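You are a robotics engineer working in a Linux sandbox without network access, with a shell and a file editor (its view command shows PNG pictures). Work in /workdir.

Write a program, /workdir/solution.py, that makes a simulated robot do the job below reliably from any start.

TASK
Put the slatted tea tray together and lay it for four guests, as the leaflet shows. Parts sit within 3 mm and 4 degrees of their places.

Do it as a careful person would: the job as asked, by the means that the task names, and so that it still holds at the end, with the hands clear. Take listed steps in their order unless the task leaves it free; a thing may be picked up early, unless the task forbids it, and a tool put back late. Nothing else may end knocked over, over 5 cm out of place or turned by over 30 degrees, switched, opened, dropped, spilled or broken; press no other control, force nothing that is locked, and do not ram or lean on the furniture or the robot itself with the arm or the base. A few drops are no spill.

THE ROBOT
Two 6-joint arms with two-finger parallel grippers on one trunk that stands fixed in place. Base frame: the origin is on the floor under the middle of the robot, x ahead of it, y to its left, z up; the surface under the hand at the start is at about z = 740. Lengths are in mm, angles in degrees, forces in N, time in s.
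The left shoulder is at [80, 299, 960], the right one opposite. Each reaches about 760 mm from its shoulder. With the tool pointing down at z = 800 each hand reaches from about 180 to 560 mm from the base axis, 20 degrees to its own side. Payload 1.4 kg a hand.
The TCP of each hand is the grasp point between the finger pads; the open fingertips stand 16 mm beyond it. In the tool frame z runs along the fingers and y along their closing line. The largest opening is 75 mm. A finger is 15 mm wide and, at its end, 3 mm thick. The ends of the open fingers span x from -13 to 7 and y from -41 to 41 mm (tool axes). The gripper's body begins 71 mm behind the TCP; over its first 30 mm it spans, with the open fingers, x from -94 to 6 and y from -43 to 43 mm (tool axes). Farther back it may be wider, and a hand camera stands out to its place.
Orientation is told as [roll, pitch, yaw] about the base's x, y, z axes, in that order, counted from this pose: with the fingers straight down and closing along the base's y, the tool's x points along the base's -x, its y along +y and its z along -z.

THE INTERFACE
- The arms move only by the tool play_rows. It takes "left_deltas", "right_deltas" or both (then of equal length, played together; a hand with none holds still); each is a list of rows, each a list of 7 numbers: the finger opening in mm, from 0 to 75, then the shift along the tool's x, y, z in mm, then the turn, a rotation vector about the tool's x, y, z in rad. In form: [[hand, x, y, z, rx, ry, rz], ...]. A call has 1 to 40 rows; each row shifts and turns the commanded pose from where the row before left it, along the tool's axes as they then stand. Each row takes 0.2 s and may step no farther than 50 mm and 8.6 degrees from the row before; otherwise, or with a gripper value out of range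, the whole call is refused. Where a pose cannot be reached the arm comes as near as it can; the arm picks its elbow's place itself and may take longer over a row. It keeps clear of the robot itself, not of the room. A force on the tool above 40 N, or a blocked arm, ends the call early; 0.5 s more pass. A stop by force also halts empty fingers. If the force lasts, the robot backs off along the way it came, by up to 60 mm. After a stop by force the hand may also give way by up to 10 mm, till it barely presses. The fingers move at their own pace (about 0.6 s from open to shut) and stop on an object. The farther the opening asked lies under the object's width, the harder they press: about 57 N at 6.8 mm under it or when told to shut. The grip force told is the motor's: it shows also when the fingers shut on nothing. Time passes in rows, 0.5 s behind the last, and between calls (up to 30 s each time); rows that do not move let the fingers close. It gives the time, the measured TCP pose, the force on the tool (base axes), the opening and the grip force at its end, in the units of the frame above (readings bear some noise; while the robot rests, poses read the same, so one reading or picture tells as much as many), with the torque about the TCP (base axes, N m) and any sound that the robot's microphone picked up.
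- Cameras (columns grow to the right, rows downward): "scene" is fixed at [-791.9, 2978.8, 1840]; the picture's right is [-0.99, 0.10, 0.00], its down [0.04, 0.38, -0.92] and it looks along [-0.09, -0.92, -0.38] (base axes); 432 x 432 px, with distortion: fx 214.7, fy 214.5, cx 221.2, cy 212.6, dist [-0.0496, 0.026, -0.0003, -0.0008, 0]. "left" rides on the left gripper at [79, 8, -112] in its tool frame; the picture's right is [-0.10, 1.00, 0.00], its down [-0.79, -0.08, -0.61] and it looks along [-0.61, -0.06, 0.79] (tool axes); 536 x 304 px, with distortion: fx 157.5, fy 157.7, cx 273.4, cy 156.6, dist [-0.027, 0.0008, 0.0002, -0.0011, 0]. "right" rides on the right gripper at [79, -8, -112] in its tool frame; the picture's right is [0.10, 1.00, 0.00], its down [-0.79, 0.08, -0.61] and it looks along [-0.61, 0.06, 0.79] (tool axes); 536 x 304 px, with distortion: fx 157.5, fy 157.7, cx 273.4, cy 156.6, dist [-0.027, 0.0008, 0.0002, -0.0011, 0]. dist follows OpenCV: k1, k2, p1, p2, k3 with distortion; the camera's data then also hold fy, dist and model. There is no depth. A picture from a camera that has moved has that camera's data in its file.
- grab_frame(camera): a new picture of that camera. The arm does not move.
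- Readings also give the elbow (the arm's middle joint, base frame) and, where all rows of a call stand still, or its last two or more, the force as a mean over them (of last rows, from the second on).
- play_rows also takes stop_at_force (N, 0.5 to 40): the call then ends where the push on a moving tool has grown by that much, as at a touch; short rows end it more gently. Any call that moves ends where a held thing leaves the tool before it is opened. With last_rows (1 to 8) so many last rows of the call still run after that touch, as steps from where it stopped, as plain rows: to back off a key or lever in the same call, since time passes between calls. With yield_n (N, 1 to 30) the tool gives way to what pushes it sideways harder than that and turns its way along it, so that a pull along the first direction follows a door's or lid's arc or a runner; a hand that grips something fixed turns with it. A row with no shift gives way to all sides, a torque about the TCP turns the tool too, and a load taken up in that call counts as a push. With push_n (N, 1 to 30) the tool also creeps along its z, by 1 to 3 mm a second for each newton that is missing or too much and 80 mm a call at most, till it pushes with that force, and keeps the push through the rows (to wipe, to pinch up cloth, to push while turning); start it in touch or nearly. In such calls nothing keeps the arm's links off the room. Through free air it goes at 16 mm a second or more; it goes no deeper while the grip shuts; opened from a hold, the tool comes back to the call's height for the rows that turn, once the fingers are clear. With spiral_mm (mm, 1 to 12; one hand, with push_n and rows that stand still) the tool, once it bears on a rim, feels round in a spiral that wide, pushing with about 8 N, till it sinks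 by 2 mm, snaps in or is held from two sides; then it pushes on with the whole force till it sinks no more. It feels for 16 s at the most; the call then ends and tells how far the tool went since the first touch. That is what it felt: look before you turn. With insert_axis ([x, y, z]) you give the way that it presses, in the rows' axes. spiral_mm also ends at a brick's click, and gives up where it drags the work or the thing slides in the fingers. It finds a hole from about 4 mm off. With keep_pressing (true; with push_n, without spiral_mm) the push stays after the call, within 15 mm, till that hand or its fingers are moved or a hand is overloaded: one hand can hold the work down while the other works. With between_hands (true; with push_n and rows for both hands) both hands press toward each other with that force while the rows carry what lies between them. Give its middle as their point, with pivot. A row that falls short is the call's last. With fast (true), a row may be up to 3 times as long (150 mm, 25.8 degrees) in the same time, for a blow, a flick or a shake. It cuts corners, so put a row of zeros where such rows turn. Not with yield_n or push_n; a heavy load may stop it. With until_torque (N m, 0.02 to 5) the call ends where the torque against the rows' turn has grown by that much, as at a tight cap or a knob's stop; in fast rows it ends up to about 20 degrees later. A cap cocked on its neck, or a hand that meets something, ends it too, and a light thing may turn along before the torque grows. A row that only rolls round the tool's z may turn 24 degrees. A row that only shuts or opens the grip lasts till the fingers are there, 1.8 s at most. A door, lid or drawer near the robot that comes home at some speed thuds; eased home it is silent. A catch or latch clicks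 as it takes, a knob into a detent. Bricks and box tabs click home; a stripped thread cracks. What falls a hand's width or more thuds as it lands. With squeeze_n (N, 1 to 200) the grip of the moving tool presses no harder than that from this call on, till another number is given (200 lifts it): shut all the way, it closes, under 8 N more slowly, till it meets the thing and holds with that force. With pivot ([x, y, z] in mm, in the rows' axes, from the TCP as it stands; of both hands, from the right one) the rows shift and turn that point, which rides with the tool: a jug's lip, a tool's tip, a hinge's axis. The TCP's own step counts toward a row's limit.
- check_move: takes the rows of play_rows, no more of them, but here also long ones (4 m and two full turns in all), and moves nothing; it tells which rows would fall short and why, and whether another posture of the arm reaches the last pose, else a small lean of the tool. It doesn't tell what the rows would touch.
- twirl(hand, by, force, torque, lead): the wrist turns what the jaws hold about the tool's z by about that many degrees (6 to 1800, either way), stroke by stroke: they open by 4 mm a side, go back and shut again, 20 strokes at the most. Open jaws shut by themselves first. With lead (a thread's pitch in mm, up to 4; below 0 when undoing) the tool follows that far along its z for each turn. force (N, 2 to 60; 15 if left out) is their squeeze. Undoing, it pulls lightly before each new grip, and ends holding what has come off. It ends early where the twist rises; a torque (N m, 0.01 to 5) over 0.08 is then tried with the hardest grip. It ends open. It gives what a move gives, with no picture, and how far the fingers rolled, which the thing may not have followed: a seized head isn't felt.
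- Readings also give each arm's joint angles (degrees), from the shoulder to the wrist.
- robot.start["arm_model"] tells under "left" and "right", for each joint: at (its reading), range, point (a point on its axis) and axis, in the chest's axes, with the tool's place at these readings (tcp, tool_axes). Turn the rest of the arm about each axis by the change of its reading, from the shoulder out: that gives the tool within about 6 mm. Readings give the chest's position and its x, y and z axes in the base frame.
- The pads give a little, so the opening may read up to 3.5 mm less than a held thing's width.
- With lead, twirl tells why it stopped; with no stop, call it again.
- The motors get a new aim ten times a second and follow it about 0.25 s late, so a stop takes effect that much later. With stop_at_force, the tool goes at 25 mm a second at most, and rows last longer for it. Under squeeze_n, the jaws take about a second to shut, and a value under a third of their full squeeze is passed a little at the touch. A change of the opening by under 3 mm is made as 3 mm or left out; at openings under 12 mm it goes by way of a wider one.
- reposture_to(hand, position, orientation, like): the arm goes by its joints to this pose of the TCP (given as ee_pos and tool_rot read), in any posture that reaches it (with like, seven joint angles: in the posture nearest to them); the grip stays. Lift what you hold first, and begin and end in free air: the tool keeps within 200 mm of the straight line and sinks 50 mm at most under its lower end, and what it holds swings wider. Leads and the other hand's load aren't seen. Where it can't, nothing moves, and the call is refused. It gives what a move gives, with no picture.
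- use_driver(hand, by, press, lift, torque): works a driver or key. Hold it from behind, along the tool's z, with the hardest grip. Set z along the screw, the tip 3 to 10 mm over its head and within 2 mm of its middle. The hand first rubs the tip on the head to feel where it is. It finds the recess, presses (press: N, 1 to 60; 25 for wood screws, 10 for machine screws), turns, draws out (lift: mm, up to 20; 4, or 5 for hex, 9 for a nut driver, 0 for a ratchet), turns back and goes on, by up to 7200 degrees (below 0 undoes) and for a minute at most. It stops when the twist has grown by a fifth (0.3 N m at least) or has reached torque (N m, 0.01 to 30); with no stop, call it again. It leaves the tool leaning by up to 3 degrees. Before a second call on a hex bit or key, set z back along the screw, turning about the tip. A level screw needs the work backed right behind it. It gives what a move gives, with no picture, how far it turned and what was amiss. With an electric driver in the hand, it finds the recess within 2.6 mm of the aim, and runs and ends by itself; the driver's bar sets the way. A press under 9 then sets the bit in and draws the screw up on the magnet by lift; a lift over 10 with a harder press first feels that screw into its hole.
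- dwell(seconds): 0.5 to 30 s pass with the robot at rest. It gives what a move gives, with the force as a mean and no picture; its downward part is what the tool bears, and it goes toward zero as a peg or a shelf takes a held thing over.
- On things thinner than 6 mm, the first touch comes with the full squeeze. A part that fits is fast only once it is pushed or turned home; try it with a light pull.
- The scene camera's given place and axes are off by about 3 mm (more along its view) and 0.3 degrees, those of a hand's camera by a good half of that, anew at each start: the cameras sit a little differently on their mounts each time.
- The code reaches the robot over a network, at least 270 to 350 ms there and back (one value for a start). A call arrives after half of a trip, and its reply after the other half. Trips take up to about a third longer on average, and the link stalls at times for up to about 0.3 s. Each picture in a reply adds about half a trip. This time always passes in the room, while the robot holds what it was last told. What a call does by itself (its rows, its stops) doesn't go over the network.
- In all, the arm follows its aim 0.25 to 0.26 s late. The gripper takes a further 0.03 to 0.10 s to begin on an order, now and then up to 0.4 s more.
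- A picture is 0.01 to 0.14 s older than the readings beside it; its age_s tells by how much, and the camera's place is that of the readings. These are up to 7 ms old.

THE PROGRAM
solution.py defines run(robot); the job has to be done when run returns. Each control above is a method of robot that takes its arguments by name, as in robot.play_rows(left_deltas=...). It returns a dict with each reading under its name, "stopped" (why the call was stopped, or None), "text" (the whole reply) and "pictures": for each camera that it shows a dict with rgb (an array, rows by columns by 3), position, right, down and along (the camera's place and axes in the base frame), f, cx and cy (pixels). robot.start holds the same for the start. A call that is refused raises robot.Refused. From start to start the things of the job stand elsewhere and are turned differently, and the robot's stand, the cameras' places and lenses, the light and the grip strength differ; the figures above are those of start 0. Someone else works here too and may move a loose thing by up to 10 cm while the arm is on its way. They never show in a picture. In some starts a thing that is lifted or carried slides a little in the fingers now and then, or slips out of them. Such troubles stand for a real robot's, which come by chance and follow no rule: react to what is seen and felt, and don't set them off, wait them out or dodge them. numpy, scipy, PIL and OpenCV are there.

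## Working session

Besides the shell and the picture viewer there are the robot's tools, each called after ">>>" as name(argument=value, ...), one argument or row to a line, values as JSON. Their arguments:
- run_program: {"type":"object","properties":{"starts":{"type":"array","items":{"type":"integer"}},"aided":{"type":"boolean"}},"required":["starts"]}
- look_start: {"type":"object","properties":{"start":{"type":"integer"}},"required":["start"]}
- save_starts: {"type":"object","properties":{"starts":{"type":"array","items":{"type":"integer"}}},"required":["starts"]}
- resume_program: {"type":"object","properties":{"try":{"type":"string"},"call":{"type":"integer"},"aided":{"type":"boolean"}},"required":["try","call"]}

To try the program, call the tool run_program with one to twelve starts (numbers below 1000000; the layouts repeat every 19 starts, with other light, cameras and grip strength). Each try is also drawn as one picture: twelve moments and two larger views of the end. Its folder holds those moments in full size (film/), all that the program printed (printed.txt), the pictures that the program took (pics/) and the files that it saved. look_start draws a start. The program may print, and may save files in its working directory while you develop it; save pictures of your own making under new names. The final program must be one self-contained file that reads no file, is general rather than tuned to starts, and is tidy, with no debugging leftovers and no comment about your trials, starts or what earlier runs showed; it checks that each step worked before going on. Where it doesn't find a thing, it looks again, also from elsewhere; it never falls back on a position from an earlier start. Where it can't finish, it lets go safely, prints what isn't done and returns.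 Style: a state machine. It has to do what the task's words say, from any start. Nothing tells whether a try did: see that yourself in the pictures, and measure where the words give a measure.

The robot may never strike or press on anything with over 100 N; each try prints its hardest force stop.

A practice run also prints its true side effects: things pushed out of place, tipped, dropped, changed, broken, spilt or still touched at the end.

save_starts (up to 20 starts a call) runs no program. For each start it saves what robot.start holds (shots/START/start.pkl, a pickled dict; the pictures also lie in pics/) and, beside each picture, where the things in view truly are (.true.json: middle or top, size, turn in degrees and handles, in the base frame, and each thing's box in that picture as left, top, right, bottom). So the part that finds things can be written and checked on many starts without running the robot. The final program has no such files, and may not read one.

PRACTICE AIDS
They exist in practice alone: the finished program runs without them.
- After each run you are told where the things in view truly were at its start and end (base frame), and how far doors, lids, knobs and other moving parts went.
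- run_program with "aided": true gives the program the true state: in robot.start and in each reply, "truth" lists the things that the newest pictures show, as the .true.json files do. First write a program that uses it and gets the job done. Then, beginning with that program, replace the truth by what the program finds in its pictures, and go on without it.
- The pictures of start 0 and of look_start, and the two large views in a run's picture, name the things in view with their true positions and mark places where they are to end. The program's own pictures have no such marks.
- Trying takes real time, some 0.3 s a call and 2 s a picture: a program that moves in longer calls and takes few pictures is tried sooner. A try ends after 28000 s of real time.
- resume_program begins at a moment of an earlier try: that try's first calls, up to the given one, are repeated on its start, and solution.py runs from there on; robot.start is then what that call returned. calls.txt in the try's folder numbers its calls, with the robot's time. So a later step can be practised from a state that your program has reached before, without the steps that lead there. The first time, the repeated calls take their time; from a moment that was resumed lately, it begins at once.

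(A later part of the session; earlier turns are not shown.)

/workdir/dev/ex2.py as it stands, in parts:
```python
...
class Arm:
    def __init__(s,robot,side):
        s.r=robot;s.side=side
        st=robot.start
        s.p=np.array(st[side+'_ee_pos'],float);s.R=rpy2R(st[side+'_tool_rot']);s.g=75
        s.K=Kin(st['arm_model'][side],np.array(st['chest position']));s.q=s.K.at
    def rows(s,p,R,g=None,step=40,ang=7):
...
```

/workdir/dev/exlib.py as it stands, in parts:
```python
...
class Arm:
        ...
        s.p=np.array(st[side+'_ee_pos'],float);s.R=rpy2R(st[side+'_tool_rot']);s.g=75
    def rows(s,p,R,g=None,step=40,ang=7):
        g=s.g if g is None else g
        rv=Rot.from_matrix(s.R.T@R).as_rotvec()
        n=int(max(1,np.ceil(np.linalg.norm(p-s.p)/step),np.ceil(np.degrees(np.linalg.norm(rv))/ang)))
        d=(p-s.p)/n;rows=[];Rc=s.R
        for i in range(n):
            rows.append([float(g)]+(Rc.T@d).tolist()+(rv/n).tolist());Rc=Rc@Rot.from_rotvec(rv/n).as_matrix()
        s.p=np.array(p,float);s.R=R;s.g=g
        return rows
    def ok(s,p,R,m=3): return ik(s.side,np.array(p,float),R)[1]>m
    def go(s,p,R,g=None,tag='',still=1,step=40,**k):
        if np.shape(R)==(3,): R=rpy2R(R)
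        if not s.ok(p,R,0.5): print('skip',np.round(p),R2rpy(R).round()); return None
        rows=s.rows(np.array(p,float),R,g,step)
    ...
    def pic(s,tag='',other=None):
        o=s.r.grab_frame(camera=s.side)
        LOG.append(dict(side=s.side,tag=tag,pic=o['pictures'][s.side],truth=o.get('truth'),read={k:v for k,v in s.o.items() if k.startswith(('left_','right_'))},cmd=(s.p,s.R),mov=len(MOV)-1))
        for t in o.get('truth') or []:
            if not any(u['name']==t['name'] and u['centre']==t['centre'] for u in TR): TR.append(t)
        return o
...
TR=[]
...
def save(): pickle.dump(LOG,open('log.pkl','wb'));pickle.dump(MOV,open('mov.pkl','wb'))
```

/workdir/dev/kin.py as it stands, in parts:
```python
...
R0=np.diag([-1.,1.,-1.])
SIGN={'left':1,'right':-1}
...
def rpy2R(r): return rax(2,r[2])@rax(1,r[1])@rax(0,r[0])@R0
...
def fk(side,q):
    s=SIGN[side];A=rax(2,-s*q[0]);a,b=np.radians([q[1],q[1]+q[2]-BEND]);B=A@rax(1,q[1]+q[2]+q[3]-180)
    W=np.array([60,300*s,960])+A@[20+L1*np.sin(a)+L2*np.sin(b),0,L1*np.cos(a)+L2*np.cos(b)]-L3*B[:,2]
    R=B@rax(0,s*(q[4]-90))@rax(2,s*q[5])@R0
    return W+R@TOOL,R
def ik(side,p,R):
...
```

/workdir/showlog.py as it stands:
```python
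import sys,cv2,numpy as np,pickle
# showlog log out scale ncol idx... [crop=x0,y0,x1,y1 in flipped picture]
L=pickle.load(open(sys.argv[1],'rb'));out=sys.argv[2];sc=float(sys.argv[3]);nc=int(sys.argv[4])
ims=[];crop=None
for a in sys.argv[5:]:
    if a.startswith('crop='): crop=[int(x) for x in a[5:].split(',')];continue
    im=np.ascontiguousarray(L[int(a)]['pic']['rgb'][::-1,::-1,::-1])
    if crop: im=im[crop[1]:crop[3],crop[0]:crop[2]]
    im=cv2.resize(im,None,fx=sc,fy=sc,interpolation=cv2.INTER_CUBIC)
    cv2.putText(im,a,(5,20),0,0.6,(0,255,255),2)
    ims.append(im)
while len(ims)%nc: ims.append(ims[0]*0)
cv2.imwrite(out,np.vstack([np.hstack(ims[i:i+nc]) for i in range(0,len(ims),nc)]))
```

>>> run_program(
  starts=[11,17,6],
  aided=true,
)

```text
start 11: the program ran to its end; ended at 434 s after 339 calls; force stops 0; side effects: none; picture: runs/005_start11/film.png
truly, at the start (base frame, mm): drip pan middle [361.0, -9.0, 752.0], turned 1.0 degrees; slat middle [233.0, -534.0, 746.0], turned -1.0 degrees; slat middle [299.0, -519.0, 746.0], turned 2.0 degrees; slat middle [359.0, -507.0, 746.0], turned -5.0 degrees; slat middle [414.0, -531.0, 746.0], turned -1.0 degrees; slat middle [470.0, -535.0, 746.0], turned 5.0 degrees; slat middle [544.0, -501.0, 746.0], turned -4.0 degrees; clay teapot middle [456.0, 217.0, 768.0], turned -73.0 degrees; clay teapot lid middle [298.0, 162.0, 754.0], turned -74.0 degrees; tea pitcher middle [401.0, -684.0, 773.0], turned 139.0 degrees; tea sieve middle [302.0, -736.0, 753.0], turned -25.0 degrees; tasting cup middle [529.0, -97.0, 756.0], turned 149.0 degrees; tasting cup middle [473.0, -281.0, 756.0], turned 136.0 degrees; tasting cup middle [517.0, -362.0, 756.0], turned -6.0 degrees; tea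 tray frame middle [320.0, -250.0, 764.0], turned -90.0 degrees
truly, at the end (base frame, mm): drip pan middle [361.0, -9.0, 752.0], turned 1.0 degrees; slat middle [233.0, -534.0, 746.0], turned -1.0 degrees; slat middle [299.0, -519.0, 746.0], turned 2.0 degrees; slat middle [359.0, -507.0, 746.0], turned -5.0 degrees; slat middle [414.0, -531.0, 746.0], turned -1.0 degrees; slat middle [470.0, -535.0, 746.0], turned 5.0 degrees; slat middle [544.0, -501.0, 746.0], turned -4.0 degrees; clay teapot middle [438.0, 143.0, 768.0], turned -72.0 degrees; clay teapot lid middle [298.0, 162.0, 754.0], turned -74.0 degrees; tea pitcher middle [401.0, -684.0, 773.0], turned 139.0 degrees; tasting cup middle [529.0, -97.0, 756.0], turned 149.0 degrees; tea tray frame middle [320.0, -250.0, 764.0], turned -90.0 degrees; leaflet middle [683.0, -258.0, 873.0], turned -91.0 degrees
skip [320  70 930] [ 0.  0. 90.]

start 17: the program ran to its end; ended at 445 s after 327 calls; force stops 0; side effects: none; picture: runs/005_start17/film.png
truly, at the start (base frame, mm): drip pan middle [328.0, 581.0, 752.0], turned -3.0 degrees; slat middle [216.0, 45.0, 746.0], turned 3.0 degrees; slat middle [289.0, 88.0, 746.0], turned 178.0 degrees; slat middle [360.0, 77.0, 746.0], turned -3.0 degrees; slat middle [415.0, 99.0, 746.0], turned 0.0 degrees; slat middle [470.0, 87.0, 746.0], turned 5.0 degrees; slat middle [692.0, 61.0, 746.0], turned -153.0 degrees; clay teapot middle [436.0, 765.0, 768.0], turned -37.0 degrees; clay teapot lid middle [299.0, 806.0, 754.0], turned -168.0 degrees; tea pitcher middle [511.0, -106.0, 773.0], turned -67.0 degrees; tea sieve middle [292.0, -172.0, 753.0], turned -107.0 degrees; tasting cup middle [521.0, 572.0, 756.0], turned 141.0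 degrees; tasting cup middle [530.0, 467.0, 756.0], turned 114.0 degrees; tasting cup middle [453.0, 448.0, 756.0], turned -110.0 degrees; tasting cup middle [470.0, 284.0, 756.0], turned -88.0 degrees; tea tray frame middle [320.0, 350.0, 764.0], turned -90.0 degrees
truly, at the end (base frame, mm): drip pan middle [328.0, 581.0, 752.0], turned -3.0 degrees; slat middle [216.0, 45.0, 746.0], turned 3.0 degrees; slat middle [289.0, 88.0, 746.0], turned 178.0 degrees; slat middle [360.0, 77.0, 746.0], turned -3.0 degrees; slat middle [415.0, 99.0, 746.0], turned 0.0 degrees; slat middle [470.0, 87.0, 746.0], turned 5.0 degrees; slat middle [692.0, 61.0, 746.0], turned -153.0 degrees; clay teapot middle [436.0, 765.0, 768.0], turned -37.0 degrees; tea pitcher middle [511.0, -106.0, 773.0], turned -67.0 degrees; tasting cup middle [521.0, 572.0, 756.0], turned 141.0 degrees; tasting cup middle [530.0, 467.0, 756.0], turned 114.0 degrees; tasting cup middle [453.0, 448.0, 756.0], turned -110.0 degrees; tasting cup middle [470.0, 284.0, 756.0], turned -88.0 degrees; tea tray frame middle [320.0, 350.0, 764.0], turned -90.0 degrees
skip [320  70 930] [ 0.  0. 90.]

start 6: the program ran to its end; ended at 412 s after 327 calls; force stops 0; side effects: none; picture: runs/005_start6/film.png
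truly, at the start (base frame, mm): drip pan middle [395.0, 590.0, 752.0], turned 0.0 degrees; slat middle [277.0, 79.0, 746.0], turned -3.0 degrees; slat middle [341.0, 114.0, 746.0], turned 1.0 degrees; slat middle [401.0, 67.0, 746.0], turned -6.0 degrees; slat middle [476.0, 74.0, 746.0], turned 1.0 degrees; slat middle [525.0, 91.0, 746.0], turned 1.0 degrees; slat middle [646.0, 15.0, 746.0], turned -72.0 degrees; clay teapot middle [434.0, 774.0, 768.0], turned -100.0 degrees; clay teapot lid middle [254.0, 714.0, 754.0], turned -74.0 degrees; tea pitcher middle [471.0, -95.0, 773.0], turned -11.0 degrees; tea sieve middle [315.0, -127.0, 753.0], turned 99.0 degrees; tasting cup middle [573.0, 544.0, 756.0], turned 125.0 degrees; tasting cup middle [600.0, 293.0, 756.0], turned 84.0 degrees; tasting cup middle [521.0, 334.0, 756.0], turned 154.0 degrees; tasting cup middle [594.0, 206.0, 756.0], turned 125.0 degrees; tea tray frame middle [370.0, 350.0, 764.0], turned -90.0 degrees
truly, at the end (base frame, mm): drip pan middle [395.0, 590.0, 752.0], turned 0.0 degrees; slat middle [277.0, 79.0, 746.0], turned -3.0 degrees; slat middle [341.0, 114.0, 746.0], turned 1.0 degrees; slat middle [401.0, 67.0, 746.0], turned -6.0 degrees; slat middle [476.0, 74.0, 746.0], turned 1.0 degrees; slat middle [525.0, 91.0, 746.0], turned 1.0 degrees; slat middle [646.0, 15.0, 746.0], turned -72.0 degrees; clay teapot middle [434.0, 774.0, 768.0], turned -100.0 degrees; tea pitcher middle [471.0, -95.0, 773.0], turned -11.0 degrees; tea sieve middle [315.0, -127.0, 753.0], turned 99.0 degrees; tasting cup middle [573.0, 544.0, 756.0], turned 125.0 degrees; tasting cup middle [600.0, 293.0, 756.0], turned 84.0 degrees; tasting cup middle [521.0, 334.0, 756.0], turned 154.0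 degrees; tasting cup middle [594.0, 206.0, 756.0], turned 125.0 degrees; tea tray frame middle [370.0, 350.0, 764.0], turned -90.0 degrees
skip [320  70 930] [ 0.  0. 90.]
```

```bash
cd /workdir; ls runs; cat runs/00[5-7]*/printed.txt
```

```text
002_start4
003_start0
004_start12
005_start11
005_start17
005_start6
skip [320  70 930] [ 0.  0. 90.]
skip [320  70 930] [ 0.  0. 90.]
skip [320  70 930] [ 0.  0. 90.]
```

```bash
cd /workdir; python3 -c "import matplotlib; print(matplotlib.__version__)"; cat > dev/fr.py <<'E'
import sys;sys.path.insert(0,'dev')
from kin import *
np.set_printoptions(linewidth=200,suppress=True,precision=2)
for run in ['005_start17']:
    M=pickle.load(open(f'runs/{run}/mov.pkl','rb'))
    q0=None
    for i,m in enumerate(M):
        if m['tag'].startswith('fric'):
            s=m['side'];r=m['read'];qc=ik(s,*m['cmd'])[0];q=ik(s,np.array(r[s+'_ee_pos']),rpy2R(r[s+'_tool_rot']))[0]
            if q0 is None: q0=qc;p0=m['cmd'][0]
            if i%2==0: print(m['cmd'][0]-p0,np.array(r[s+'_ee_pos'])-p0,qc-q0,q-qc,r[s+'_force'])
for run in ['005_start11','005_start17','005_start6','004_start12'][:3]:
    M=pickle.load(open(f'runs/{run}/mov.pkl','rb'))
    for s in SIGN:
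        E=np.array([ik(s,np.array(m['read'][s+'_ee_pos']),rpy2R(m['read'][s+'_tool_rot']))[0]-ik(s,*m['cmd'])[0] for m in M if m['side']==s])
        print(run,s,np.percentile(E,5,axis=0),np.percentile(E,95,axis=0))
E
python3 dev/fr.py
```

```text
[2. 0. 0.] [ 0.8  0.2 -0.8] [ 0.06  0.4  -0.5   0.1   0.    0.06] [-0.05 -0.07  0.31 -0.14  0.02 -0.15] [-5.4, -0.9, -1.8]
[6. 0. 0.] [ 5.6  0.7 -1. ] [ 0.18  1.19 -1.52  0.32  0.    0.18] [-0.08 -0.07  0.32 -0.37  0.08 -0.18] [-5.4, -0.6, -0.2]
[10.  0.  0.] [ 9.5  0.9 -1.3] [ 0.29  1.99 -2.54  0.55  0.    0.29] [-0.11 -0.15  0.49 -0.54  0.07 -0.31] [-6.0, 0.9, -0.4]
[10.  0.  0.] [12.7  0.9 -0.8] [ 0.29  1.99 -2.54  0.55  0.    0.29] [-0.04  0.26 -0.21 -0.46  0.03 -0.24] [0.7, 0.6, 0.3]
[6. 0. 0.] [ 9.   0.6 -2.5] [ 0.18  1.19 -1.52  0.32  0.    0.18] [ 0.01  0.92 -0.55 -0.27  0.02 -0.19] [3.2, 0.3, 0.2]
[2. 0. 0.] [ 4.3  0.1 -3. ] [ 0.06  0.4  -0.5   0.1   0.    0.06] [ 0.11  1.09 -0.56 -0.13  0.06 -0.09] [2.6, 1.1, -0.9]
[-2.  0.  0.] [ 0.4  0.2 -2.6] [-0.06 -0.4   0.5  -0.1   0.   -0.06] [ 0.07  1.08 -0.64 -0.05  0.06  0.07] [3.9, 0.5, 0.5]
[-6.  0.  0.] [-3.9 -0.6 -3.1] [-0.18 -1.2   1.49 -0.3   0.   -0.18] [ 0.22  1.14 -0.55 -0.1   0.08  0.22] [2.9, 0.0, 1.3]
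[-10.   0.   0.] [-8.4 -1.  -3. ] [-0.31 -2.    2.48 -0.48  0.   -0.31] [ 0.29  1.11 -0.5  -0.02  0.1   0.29] [3.5, 0.4, -0.2]
[-14.   0.   0.] [-11.2  -1.3  -2.2] [-0.44 -2.8   3.45 -0.65  0.   -0.44] [ 0.38  1.18 -0.79  0.1   0.08  0.38] [3.3, -0.7, 0.1]
[-14.   0.   0.] [-14.   -0.9  -2.2] [-0.44 -2.8   3.45 -0.65  0.   -0.44] [ 0.22  0.63 -0.12 -0.02  0.08  0.22] [-0.2, -1.1, -0.3]
[-10.   0.   0.] [-11.4  -1.   -1. ] [-0.31 -2.    2.48 -0.48  0.   -0.31] [ 0.17 -0.13  0.43 -0.2   0.02  0.07] [-2.1, 1.0, -0.4]
[-6.  0.  0.] [-7.  -0.5 -1.1] [-0.18 -1.2   1.49 -0.3   0.   -0.18] [ 0.13 -0.13  0.44 -0.32  0.1   0.03] [-4.2, -0.6, -1.1]
[-2.  0.  0.] [-2.6 -0.1 -1.3] [-0.06 -0.4   0.5  -0.1   0.   -0.06] [ 0.07 -0.11  0.45 -0.45  0.08 -0.13] [-3.5, -0.5, -0.7]
[-2.  4.  0.] [-1.6  2.2 -1. ] [-0.79 -0.26  0.33 -0.07  0.   -0.79] [ 0.38 -0.09  0.32 -0.45  0.06  0.38] [-2.2, -1.8, -0.2]
[-2.  8.  0.] [-1.9  6.2 -1.4] [-1.52 -0.12  0.15 -0.03  0.   -1.52] [ 0.36 -0.12  0.46 -0.56  0.06  0.36] [-2.5, -1.9, 0.1]
[-2. 12.  0.] [-1.3 10.3 -1.1] [-2.25  0.04 -0.05  0.01  0.   -2.25] [ 0.35 -0.12  0.36 -0.56  0.04  0.35] [-0.8, -1.7, -0.2]
[-2. 12.  0.] [-1.4 11.3 -1.2] [-2.25  0.04 -0.05  0.01  0.   -2.25] [ 0.18  0.    0.26 -0.48  0.06  0.18] [-2.9, -1.0, -0.2]
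[-2.  8.  0.] [-0.6  9.8 -1.1] [-1.52 -0.12  0.15 -0.03  0.   -1.52] [-0.23  0.15  0.02 -0.49  0.04 -0.43] [-2.1, 0.7, -0.4]
[-2.  4.  0.] [-0.2  5.4 -1. ] [-0.79 -0.26  0.33 -0.07  0.   -0.79] [-0.13  0.2  -0.06 -0.45  0.04 -0.43] [0.0, 0.5, 0.2]
[-2.  0.  0.] [ 0.7  1.7 -1.1] [-0.06 -0.4   0.5  -0.1   0.   -0.06] [-0.16  0.4  -0.29 -0.43  0.05 -0.46] [0.5, 0.4, 0.8]
[-2. -4.  0.] [ 1.2 -2.  -0.9] [ 0.68 -0.52  0.66 -0.13  0.    0.68] [-0.21  0.49 -0.45 -0.36  0.05 -0.51] [2.0, 1.3, 0.0]
[-2. -8.  0.] [ 1.2 -6.1 -1.5] [ 1.41 -0.64  0.8  -0.16  0.    1.41] [-0.19  0.63 -0.45 -0.39  0.07 -0.49] [1.6, 1.1, 0.2]
[ -2. -12.   0.] [  1.  -10.2  -1.7] [ 2.16 -0.75  0.93 -0.19  0.    2.16] [-0.19  0.7  -0.47 -0.34  0.09 -0.39] [2.0, 1.6, 1.3]
[ -2. -12.   0.] [  0.7 -11.3  -2.3] [ 2.16 -0.75  0.93 -0.19  0.    2.16] [-0.04  0.77 -0.38 -0.38  0.   -0.24] [3.6, 0.6, 0.7]
[-2. -8.  0.] [ 0.2 -9.4 -2.3] [ 1.41 -0.64  0.8  -0.16  0.    1.41] [ 0.38  0.6  -0.18 -0.44  0.1   0.28] [2.2, -1.5, -0.7]
[-2. -4.  0.] [-0.3 -5.7 -2.2] [ 0.68 -0.52  0.66 -0.13  0.    0.68] [ 0.41  0.48 -0.05 -0.44  0.1   0.41] [-0.7, -2.2, -0.4]
[-2.  0.  0.] [-0.5 -1.6 -2.1] [-0.06 -0.4   0.5  -0.1   0.   -0.06] [ 0.39  0.43 -0.01 -0.43  0.1   0.39] [-0.2, -1.0, -1.1]
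[-2.  0.  4.] [-2.2 -1.5 -0.7] [-0.06 -0.75 -0.05  0.8   0.   -0.06] [ 0.3   0.69  0.38 -0.68  0.06  0.3 ] [-1.9, -1.2, -1.6]
[-2.  0.  8.] [-2.7 -1.6  1.8] [-0.06 -1.1  -0.61  1.71  0.   -0.06] [ 0.29  1.08  0.34 -0.61  0.03  0.29] [-1.2, -0.9, -2.4]
[-2.  0. 12.] [-2.9 -1.6  5.9] [-0.06 -1.43 -1.18  2.61  0.   -0.06] [ 0.28  1.02  0.4  -0.61  0.03  0.28] [0.7, -0.6, -2.8]
[-2.  0. 12.] [-2.4 -1.6  7.3] [-0.06 -1.43 -1.18  2.61  0.   -0.06] [ 0.34  0.89  0.18 -0.38  0.11  0.34] [-1.4, -0.7, -0.9]
[-2.  0.  8.] [-0.2 -0.9  6.9] [-0.06 -1.1  -0.61  1.71  0.   -0.06] [ 0.24  0.61 -0.44  0.04  0.03  0.24] [2.4, -1.2, 0.3]
[-2.  0.  4.] [ 0.6 -0.9  4.8] [-0.06 -0.75 -0.05  0.8   0.   -0.06] [ 0.28  0.23 -0.52  0.08  0.07  0.28] [1.1, -0.8, 1.1]
[-2.  0.  0.] [ 1.4 -0.9  2.1] [-0.06 -0.4   0.5  -0.1   0.   -0.06] [ 0.33 -0.02 -0.59  0.08  0.12  0.33] [1.0, 0.3, 2.4]
[-2.  0. -4.] [ 0.9 -0.4 -1.7] [-0.06 -0.03  1.04 -1.01  0.   -0.06] [ 0.18 -0.12 -0.52  0.13  0.02  0.08] [0.2, 0.8, 1.5]
[-2.  0. -8.] [ 0.6 -0.5 -5.4] [-0.06  0.35  1.56 -1.91  0.   -0.06] [ 0.19 -0.22 -0.47  0.18  0.02  0.09] [0.3, 0.2, 1.3]
[ -2.   0. -12.] [ 0.5 -0.6 -9.8] [-0.06  0.75  2.07 -2.82  0.   -0.06] [ 0.26 -0.23 -0.37  0.07  0.12  0.16] [0.5, 0.2, 1.8]
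[ -2.   0. -12.] [  0.5  -0.6 -11.2] [-0.06  0.75  2.07 -2.82  0.   -0.06] [ 0.25 -0.18 -0.09 -0.36  0.1   0.15] [0.3, -0.3, 2.1]
[-2.  0. -8.] [ -1.2  -0.9 -10.7] [-0.06  0.35  1.56 -1.91  0.   -0.06] [ 0.23  0.29  0.29 -0.7   0.08  0.23] [-3.5, -0.7, -0.4]
[-2.  0. -4.] [-2.5 -1.3 -8.9] [-0.06 -0.03  1.04 -1.01  0.   -0.06] [ 0.27  0.69  0.44 -0.73  0.06  0.17] [-2.9, -0.5, -2.0]
[-2.  0.  0.] [-3.1 -1.  -6.2] [-0.06 -0.4   0.5  -0.1   0.   -0.06] [ 0.23  0.96  0.48 -0.75  0.11  0.13] [-0.5, -0.6, -1.8]
[-2.  0.  0.] [-2.7 -0.2 -5.5] [ 0.69 -0.58  0.74 -0.37  1.38  0.68] [-0.15  1.05  0.18 -0.48 -0.39 -0.45] [0.6, 0.7, -1.3]
[-2.  0.  0.] [-2.2 -0.1 -4.4] [ 1.44 -0.73  0.96 -0.62  2.77  1.43] [-0.17  1.04 -0.09 -0.21 -0.4  -0.37] [0.7, 1.6, -1.2]
[-2.  0.  0.] [-1.8 -0.1 -3.7] [ 1.44 -0.73  0.96 -0.62  2.77  1.43] [ 0.11  0.83 -0.01 -0.33  0.17  0.11] [2.4, 0.8, -0.6]
[-2.  0.  0.] [-1.8 -1.  -3.7] [ 0.69 -0.58  0.74 -0.37  1.38  0.68] [ 0.28  0.71  0.12 -0.44  0.26  0.58] [0.0, -1.2, -1.3]
[-2.  0.  0.] [-2.6 -1.3 -3.9] [-0.06 -0.4   0.5  -0.1   0.   -0.06] [ 0.4   0.52  0.39 -0.57  0.36  0.5 ] [-2.5, -0.7, -1.1]
[-2.  0.  0.] [-1.9 -1.3 -3. ] [-0.8  -0.19  0.25  0.18 -1.38 -0.81] [ 0.47  0.36  0.33 -0.59  0.52  0.87] [-2.3, -1.4, -1.0]
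[-2.  0.  0.] [-2.3 -0.4 -3.1] [-1.54  0.04 -0.01  0.49 -2.75 -1.55] [ 0.24  0.14  0.59 -0.82  0.39  0.45] [-1.3, -1.2, -1.0]
[-2.  0.  0.] [-0.5 -0.6 -1.7] [-1.54  0.04 -0.01  0.49 -2.75 -1.55] [ 0.05  0.28  0.03 -0.47 -0.23 -0.05] [-0.3, -0.2, 0.2]
[-2.  0.  0.] [-0.8  0.7 -1.5] [-0.8  -0.19  0.25  0.18 -1.38 -0.81] [-0.23  0.45 -0.18 -0.2  -0.29 -0.33] [0.0, 0.8, 0.3]
[-2.  0.  0.] [-0.4  0.1 -2.1] [-0.06 -0.4   0.5  -0.1   0.   -0.06] [-0.18  0.67 -0.3  -0.19 -0.48 -0.48] [0.8, 1.1, 0.0]
[-2.  0.  0.] [-1.7  0.5 -0.9] [ 0.06  0.87 -0.82  1.33  0.22  0.06] [-0.2  -0.27  0.47 -0.65 -0.27 -0.4 ] [-4.2, -0.1, 0.3]
[-2.  0.  0.] [-1.2  0.3 -1.8] [ 0.18  2.14 -2.14  2.76  0.44  0.19] [-0.27 -0.35  0.71 -1.09 -0.5  -0.48] [-3.4, 0.2, -0.4]
[-2.  0.  0.] [-1.3  0.4 -1.1] [ 0.18  2.14 -2.14  2.76  0.44  0.19] [-0.11  0.18  0.02 -0.27 -0.19 -0.41] [-0.8, 0.9, 0.1]
[-2.  0.  0.] [-0.7  0.8 -2.6] [ 0.06  0.87 -0.82  1.33  0.22  0.06] [-0.07  1.07 -0.59  0.12  0.1   0.03] [0.4, -1.0, -0.1]
[-2.  0.  0.] [-0.4  0.5 -2.2] [-0.06 -0.4   0.5  -0.1   0.   -0.06] [ 0.11  1.05 -0.66  0.17  0.29  0.11] [3.5, 0.6, -0.3]
[-2.  0.  0.] [-1.4 -0.2 -2.5] [-0.18 -1.67  1.82 -1.54 -0.23 -0.18] [ 0.08  0.89 -0.37  0.07  0.1   0.28] [0.8, 0.2, -1.1]
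[-2.  0.  0.] [-0.7 -0.2 -2.4] [-0.31 -2.93  3.14 -2.97 -0.47 -0.3 ] [ 0.14  1.2  -0.74  0.33  0.14  0.23] [6.2, 1.4, -0.4]
[-2.  0.  0.] [-1.5 -0.2 -2.7] [-0.31 -2.93  3.14 -2.97 -0.47 -0.3 ] [ 0.14  0.23  0.39 -0.75  0.19  0.24] [-2.3, -0.2, 0.4]
[-2.  0.  0.] [-1.8 -0.5 -1.5] [-0.18 -1.67  1.82 -1.54 -0.23 -0.18] [ 0.17 -0.23  0.59 -0.79  0.14  0.17] [-3.3, 0.0, -0.4]
[-2.  0.  0.] [-0.8 -0.5 -1.7] [-0.06 -0.4   0.5  -0.1   0.   -0.06] [ 0.08 -0.07  0.42 -0.84 -0.08  0.08] [-2.8, -0.3, 0.3]
[-2.  0.  0.] [-1.  -0.2 -1.6] [-0.26 -0.37  0.46 -0.09  0.    1.14] [ 0.15  0.14  0.18 -0.52 -0.03 -0.55] [-3.3, -1.1, -0.9]
[-2.  0.  0.] [-0.7 -0.5 -1.6] [-0.46 -0.34  0.42 -0.09  0.    2.34] [ 0.22  0.1   0.22 -0.61 -0.04 -0.58] [-0.6, -0.1, 0.5]
[-2.  0.  0.] [-0.8 -0.5 -1.6] [-0.46 -0.34  0.42 -0.09  0.    2.34] [ 0.07  0.1   0.21 -0.6  -0.14 -0.03] [-2.1, -0.7, 0.3]
[-2.  0.  0.] [-1.3 -0.3 -1.5] [-0.26 -0.37  0.46 -0.09  0.    1.14] [-0.04  0.2   0.11 -0.39 -0.11  0.36] [-1.5, -0.3, 0.5]
[-2.  0.  0.] [-1.3  0.2 -1.6] [-0.06 -0.4   0.5  -0.1   0.   -0.06] [-0.13  0.22  0.1  -0.41 -0.11  0.27] [-2.8, -1.1, -0.5]
[-2.  0.  0.] [-1.2  0.4 -1.6] [ 0.14 -0.44  0.55 -0.11  0.   -1.26] [-0.23  0.17  0.14 -0.5  -0.13  0.57] [-1.3, 0.1, 0.2]
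[-2.  0.  0.] [-0.7  0.9 -1.2] [ 0.33 -0.48  0.6  -0.12  0.   -2.47] [-0.25  0.24 -0.04 -0.4  -0.04  0.45] [0.8, 0.5, 0.7]
[-2.  0.  0.] [-0.7  0.6 -1.3] [ 0.33 -0.48  0.6  -0.12  0.   -2.47] [-0.17  0.24 -0.02 -0.4  -0.14  0.03] [-0.8, 0.4, 0.1]
[-2.  0.  0.] [-0.7  0.3 -1.2] [ 0.14 -0.44  0.55 -0.11  0.   -1.26] [ 0.03  0.18  0.03 -0.41 -0.04 -0.47] [0.1, -0.1, -1.0]
[-2.  0.  0.] [-0.8  0.3 -1.2] [-0.06 -0.4   0.5  -0.1   0.   -0.06] [ 0.01  0.17  0.04 -0.4  -0.13 -0.69] [-1.7, -0.3, -0.3]
005_start11 left [ -5.2   -1.12 -10.98  -0.73  -0.87  -0.59] [ 0.43  7.77  1.39  6.49  0.54 43.05]
005_start11 right [-0.57 -0.85 -0.92 -0.57 -0.56 -0.69] [0.21 0.85 0.73 0.68 0.36 0.28]
005_start17 left [-0.31 -0.65 -1.27 -0.82 -0.36 -0.55] [0.41 1.4  0.69 0.6  0.36 0.67]
005_start17 right [-0.74 -1.02 -5.92 -0.6  -0.95 -0.62] [0.65 5.57 0.93 5.95 1.14 0.66]
005_start6 left [-0.38 -0.93 -1.26 -0.26 -0.53 -0.43] [0.29 1.14 0.74 1.01 0.32 0.71]
005_start6 right [-0.53 -1.07 -0.91 -0.74 -0.34 -0.83] [0.21 1.39 1.27 0.73 0.52 0.44]Traceback (most recent call last):
  File "<string>", line 1, in <module>
    import matplotlib; print(matplotlib.__version__)
    ^^^^^^^^^^^^^^^^^
ModuleNotFoundError: No module named 'matplotlib'
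```

```bash
cd /workdir; cat > dev/crops.py <<'E'
import sys;sys.path.insert(0,'dev')
from kin import *
import cv2
run,name,out=sys.argv[1:4];n=int(sys.argv[4])
L=pickle.load(open(f'runs/{run}/log.pkl','rb'));ims=[]
for i,l in enumerate(L):
    if l['tag']!=name: continue
    p=l['pic'];t=min([t for t in l['truth'] if t['name']==name],key=lambda t:t['centre'][0]);d=np.array(t['centre'])-p['position']
    z=d@p['along'];u=p['cx']+p['f']*d@p['right']/z;v=p['cy']+p['f']*d@p['down']/z
    h=(max(t['size'])*.62+14)*p['f']/z
    s=150/h;im=cv2.warpAffine(p['rgb'][:,:,::-1],np.array([[-s,0,150+s*u],[0,-s,150+s*v]]),(300,300),flags=cv2.INTER_CUBIC)
    cv2.putText(im,str(i),(3,15),0,.5,(0,255,255));ims.append(im)
ims=ims[1:n+1]
while len(ims)<n: ims.append(ims[0]*0)
cv2.imwrite(out,np.hstack(ims))
E
python3 dev/crops.py 005_start6 'clay teapot' v/c1.png 6; python3 dev/crops.py 005_start11 'clay teapot lid' v/c2.png 6; python3 dev/crops.py 005_start17 'tea pitcher' v/c3.png 6;python3 dev/crops.py 005_start17 'tea sieve' v/c4.png 6;python3 dev/crops.py 005_start6 'tasting cup' v/c5.png 6;python3 dev/crops.py 005_start11 'clay teapot' v/c6.png 6
python3 -c "
import cv2,numpy as np,pickle
cv2.imwrite('v/a.png',np.vstack([cv2.imread(f'v/c{i}.png') for i in (1,6,2,3,4,5)]))
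print([(i,l['tag']) for i,l in enumerate(pickle.load(open('runs/005_start17/log.pkl','rb'))) if l['tag'] in('grip','self')])"
```

```text
[(70, 'grip'), (71, 'grip'), (72, 'grip'), (73, 'grip'), (74, 'grip'), (75, 'grip'), (76, 'grip'), (77, 'grip'), (78, 'self'), (79, 'grip'), (80, 'self'), (81, 'grip'), (82, 'self'), (83, 'grip'), (84, 'self'), (85, 'grip'), (86, 'self'), (87, 'grip'), (88, 'self')]
```

View /workdir/v/a.png

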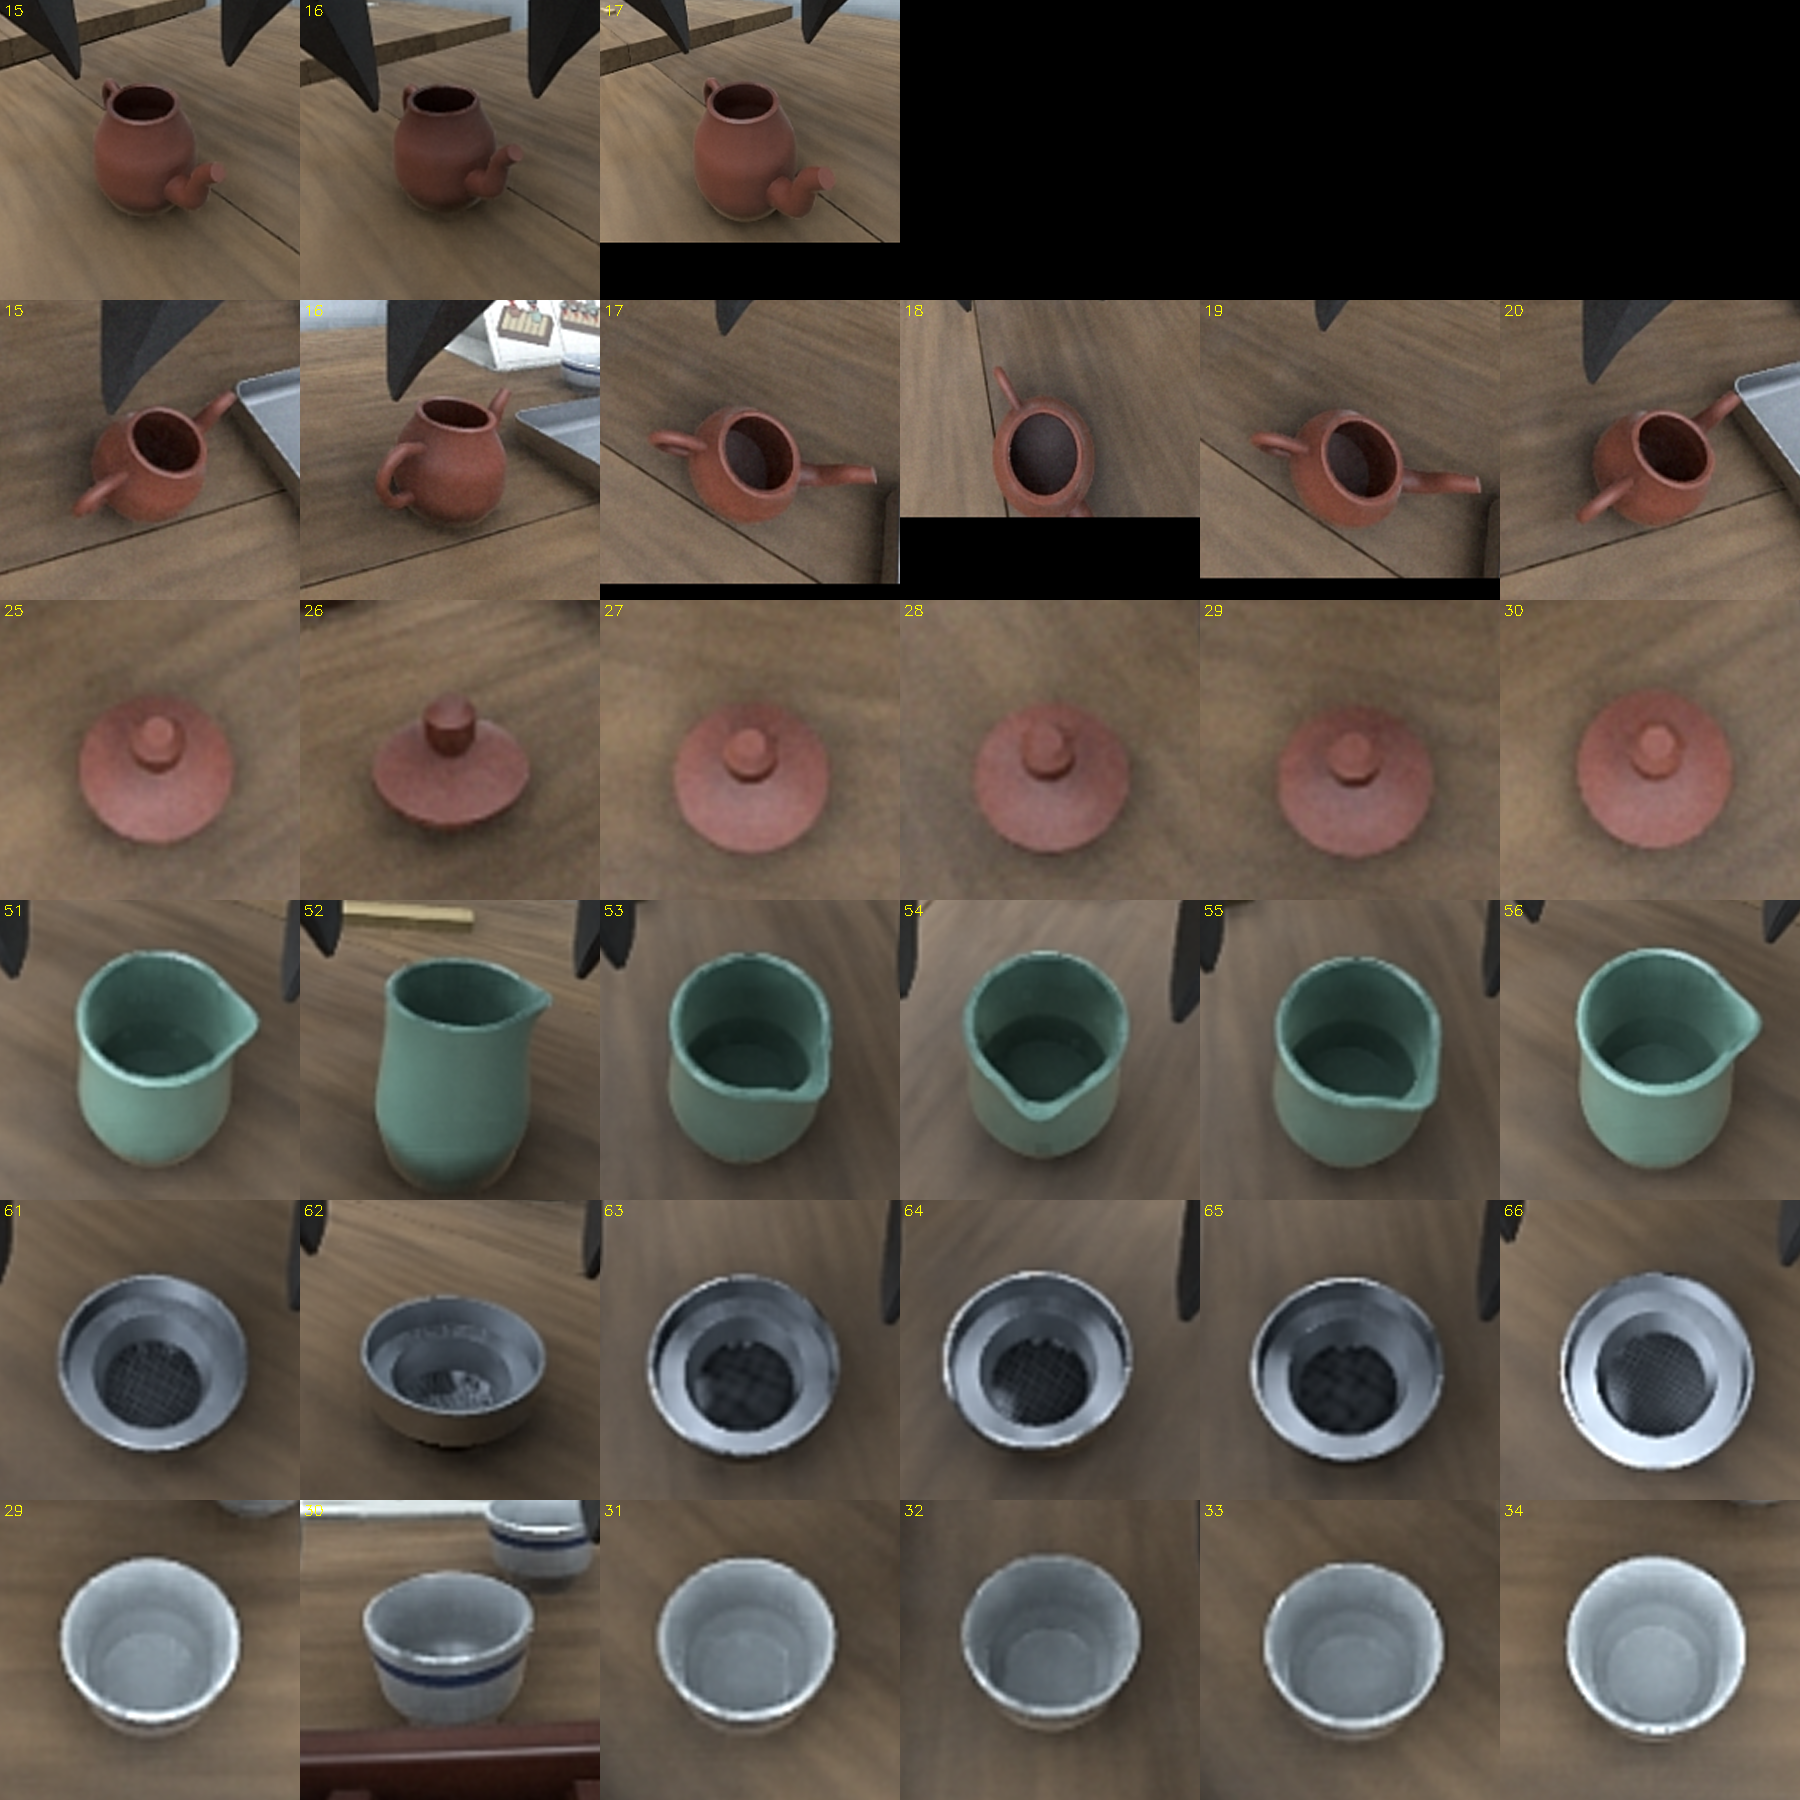

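```bash
cd /workdir; python3 showlog.py runs/005_start17/log.pkl v/a.png 1.6 3 crop=110,0,480,304 70 71 74 75 77 81 83 85 87
```

```text
(no output)
```

View /workdir/v/a.png

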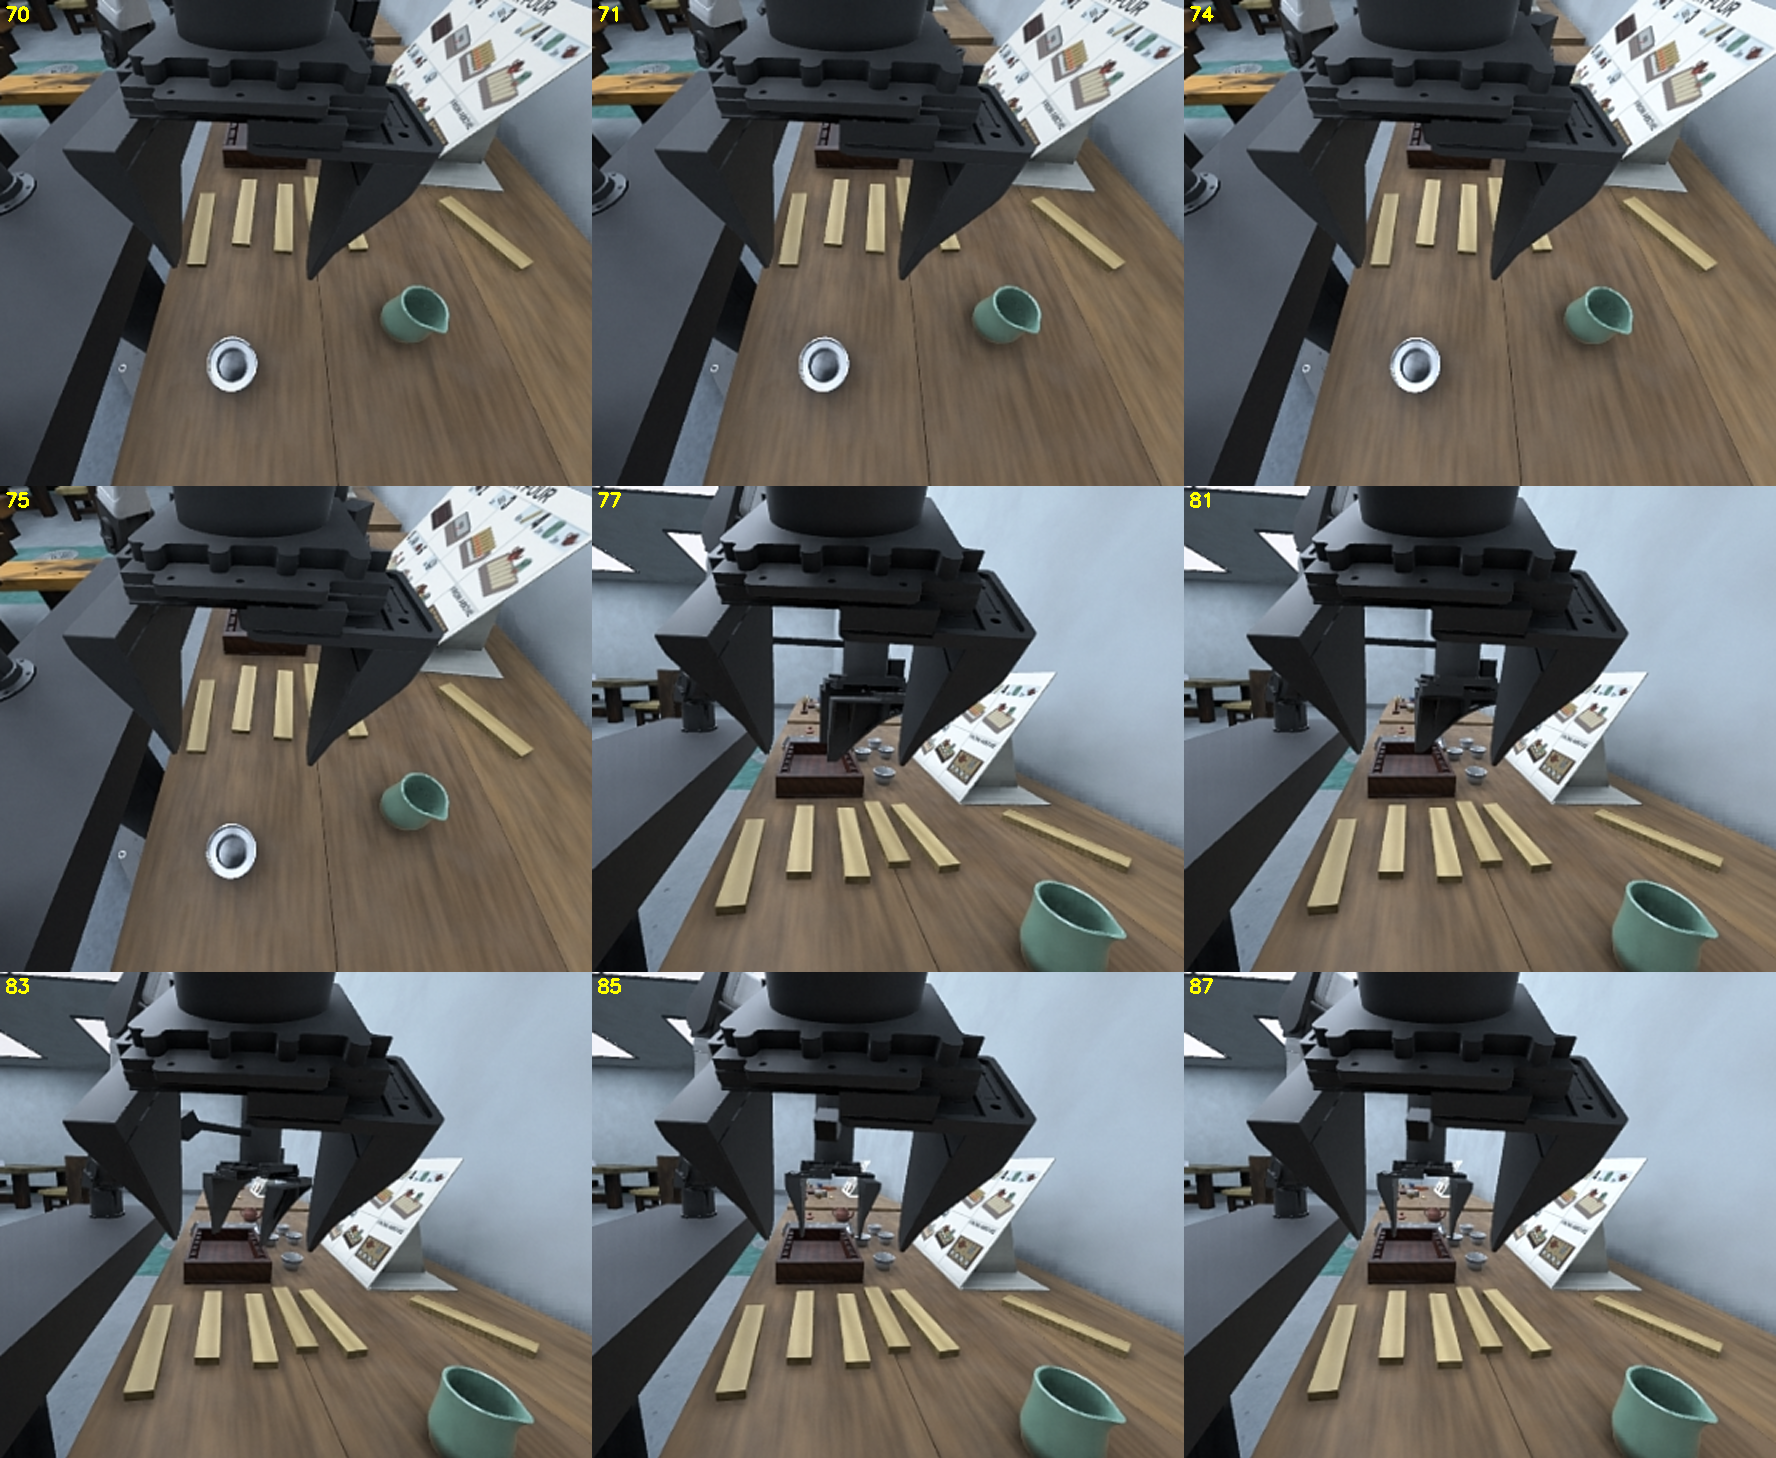

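```bash
cd /workdir; python3 - <<'E'
s=open('dev/exlib.py').read()
a=s.index("    def rows(");b=s.index("    def ok(")
s=s[:a]+'''    def rows(s,p,R,g=None,step=40,ang=7):
        g=s.g if g is None else g
        q0=ik(s.side,s.p,s.R)[0];q1=ik(s.side,p,R)[0]
        n=1
        while True:
            P=[(s.p,s.R)]+[fk(s.side,q0+(q1-q0)*i/n) for i in range(1,n)]+[(p,R)]
            rows=[[float(g)]+(a[1].T@(b[0]-a[0])).tolist()+Rot.from_matrix(a[1].T@b[1]).as_rotvec().tolist() for a,b in zip(P,P[1:])]
            r=np.array(rows)
            if np.linalg.norm(r[:,1:4],axis=1).max()<=step and np.degrees(np.linalg.norm(r[:,4:],axis=1).max())<=ang: break
            n+=1
        s.p=np.array(p,float);s.R=R;s.g=g
        return rows
'''+s[b:]
open('dev/exlib.py','w').write(s)
E
cat > dev/ex4.py <<'E'
def run(robot):
    TR.extend(robot.start['truth'])
    L,Rr=Arm(robot,'left'),Arm(robot,'right')
    print(robot.check_move(left_deltas=[[75,0,0,10,0,0,0]])['text'])
    print(robot.check_move(left_deltas=[[75,-600,0,10,0,0,0]])['text'])
    Rr.go([330,-210,1060],[0,-70,75])
    for p,r,g in [([340,10,930],[0,0,0],75),([340,10,930],[0,0,0],30),([340,10,930],[0,0,0],0),([340,-20,930],[0,0,-45],30),([340,-20,930],[0,0,-90],75),([340,-20,930],[0,0,-90],30),([340,-20,930],[0,0,-90],0),([340,0,930],[0,0,45],75),([340,10,930],[0,0,0],75)]:
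        if L.go(p,r,g,still=4): Rr.o=L.o;Rr.pic('grip');L.pic('self')
    Rr.go([330,-300,1000],[0,-30,30])
    L.go([300,300,1000],[0,-50,0])
    for g in [75,65,55,45,35,25,15,5,0]:
        L.go(L.p,L.R,g,still=4);L.pic('self2');print(g,L.o['left_grip_width'])
    Rr.go([400,-300,1000],[0,-60,0])
    for g in [75,65,55,45,35,25,15,5,0]:
        Rr.go(Rr.p,Rr.R,g,still=4);Rr.pic('self2')
    o=robot.reposture_to(hand='right',position=[400,-400,900],orientation=[0,0,0]);print(o['text'])
    Rr.p=np.array([400,-400,900.]);Rr.R=R0
    Rr.go([400,-60,860],R0,20)
    for z in [800,780,770,765,760,756,752,748,744,740,735,730,740,750,760,770,780]:
        o=Rr.go([400,-60,z],R0,20,still=2);print(z,o['right_ee_pos'],o['right_tool_rot'],o['right_force'])
        if z in(780,760,748,730):Rr.pic('touch')
    o=robot.play_rows(right_deltas=[[20,0,0,5,0,0,0]]*12,stop_at_force=5);print(o['text'])
    for k in range(3):
        o=robot.play_rows(right_deltas=[[20,0,0,0,0,0,0]]*2);print(o['right_ee_pos'],o['right_tool_rot'],o['right_force'])
    o=robot.play_rows(right_deltas=[[20,0,0,-20,0,0,0]]*2);print(o['right_ee_pos'],o['right_tool_rot'],o['right_force'])
    save()
E
cat dev/kin.py dev/exlib.py dev/ex4.py > solution.py
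```

```text
(no output)
```

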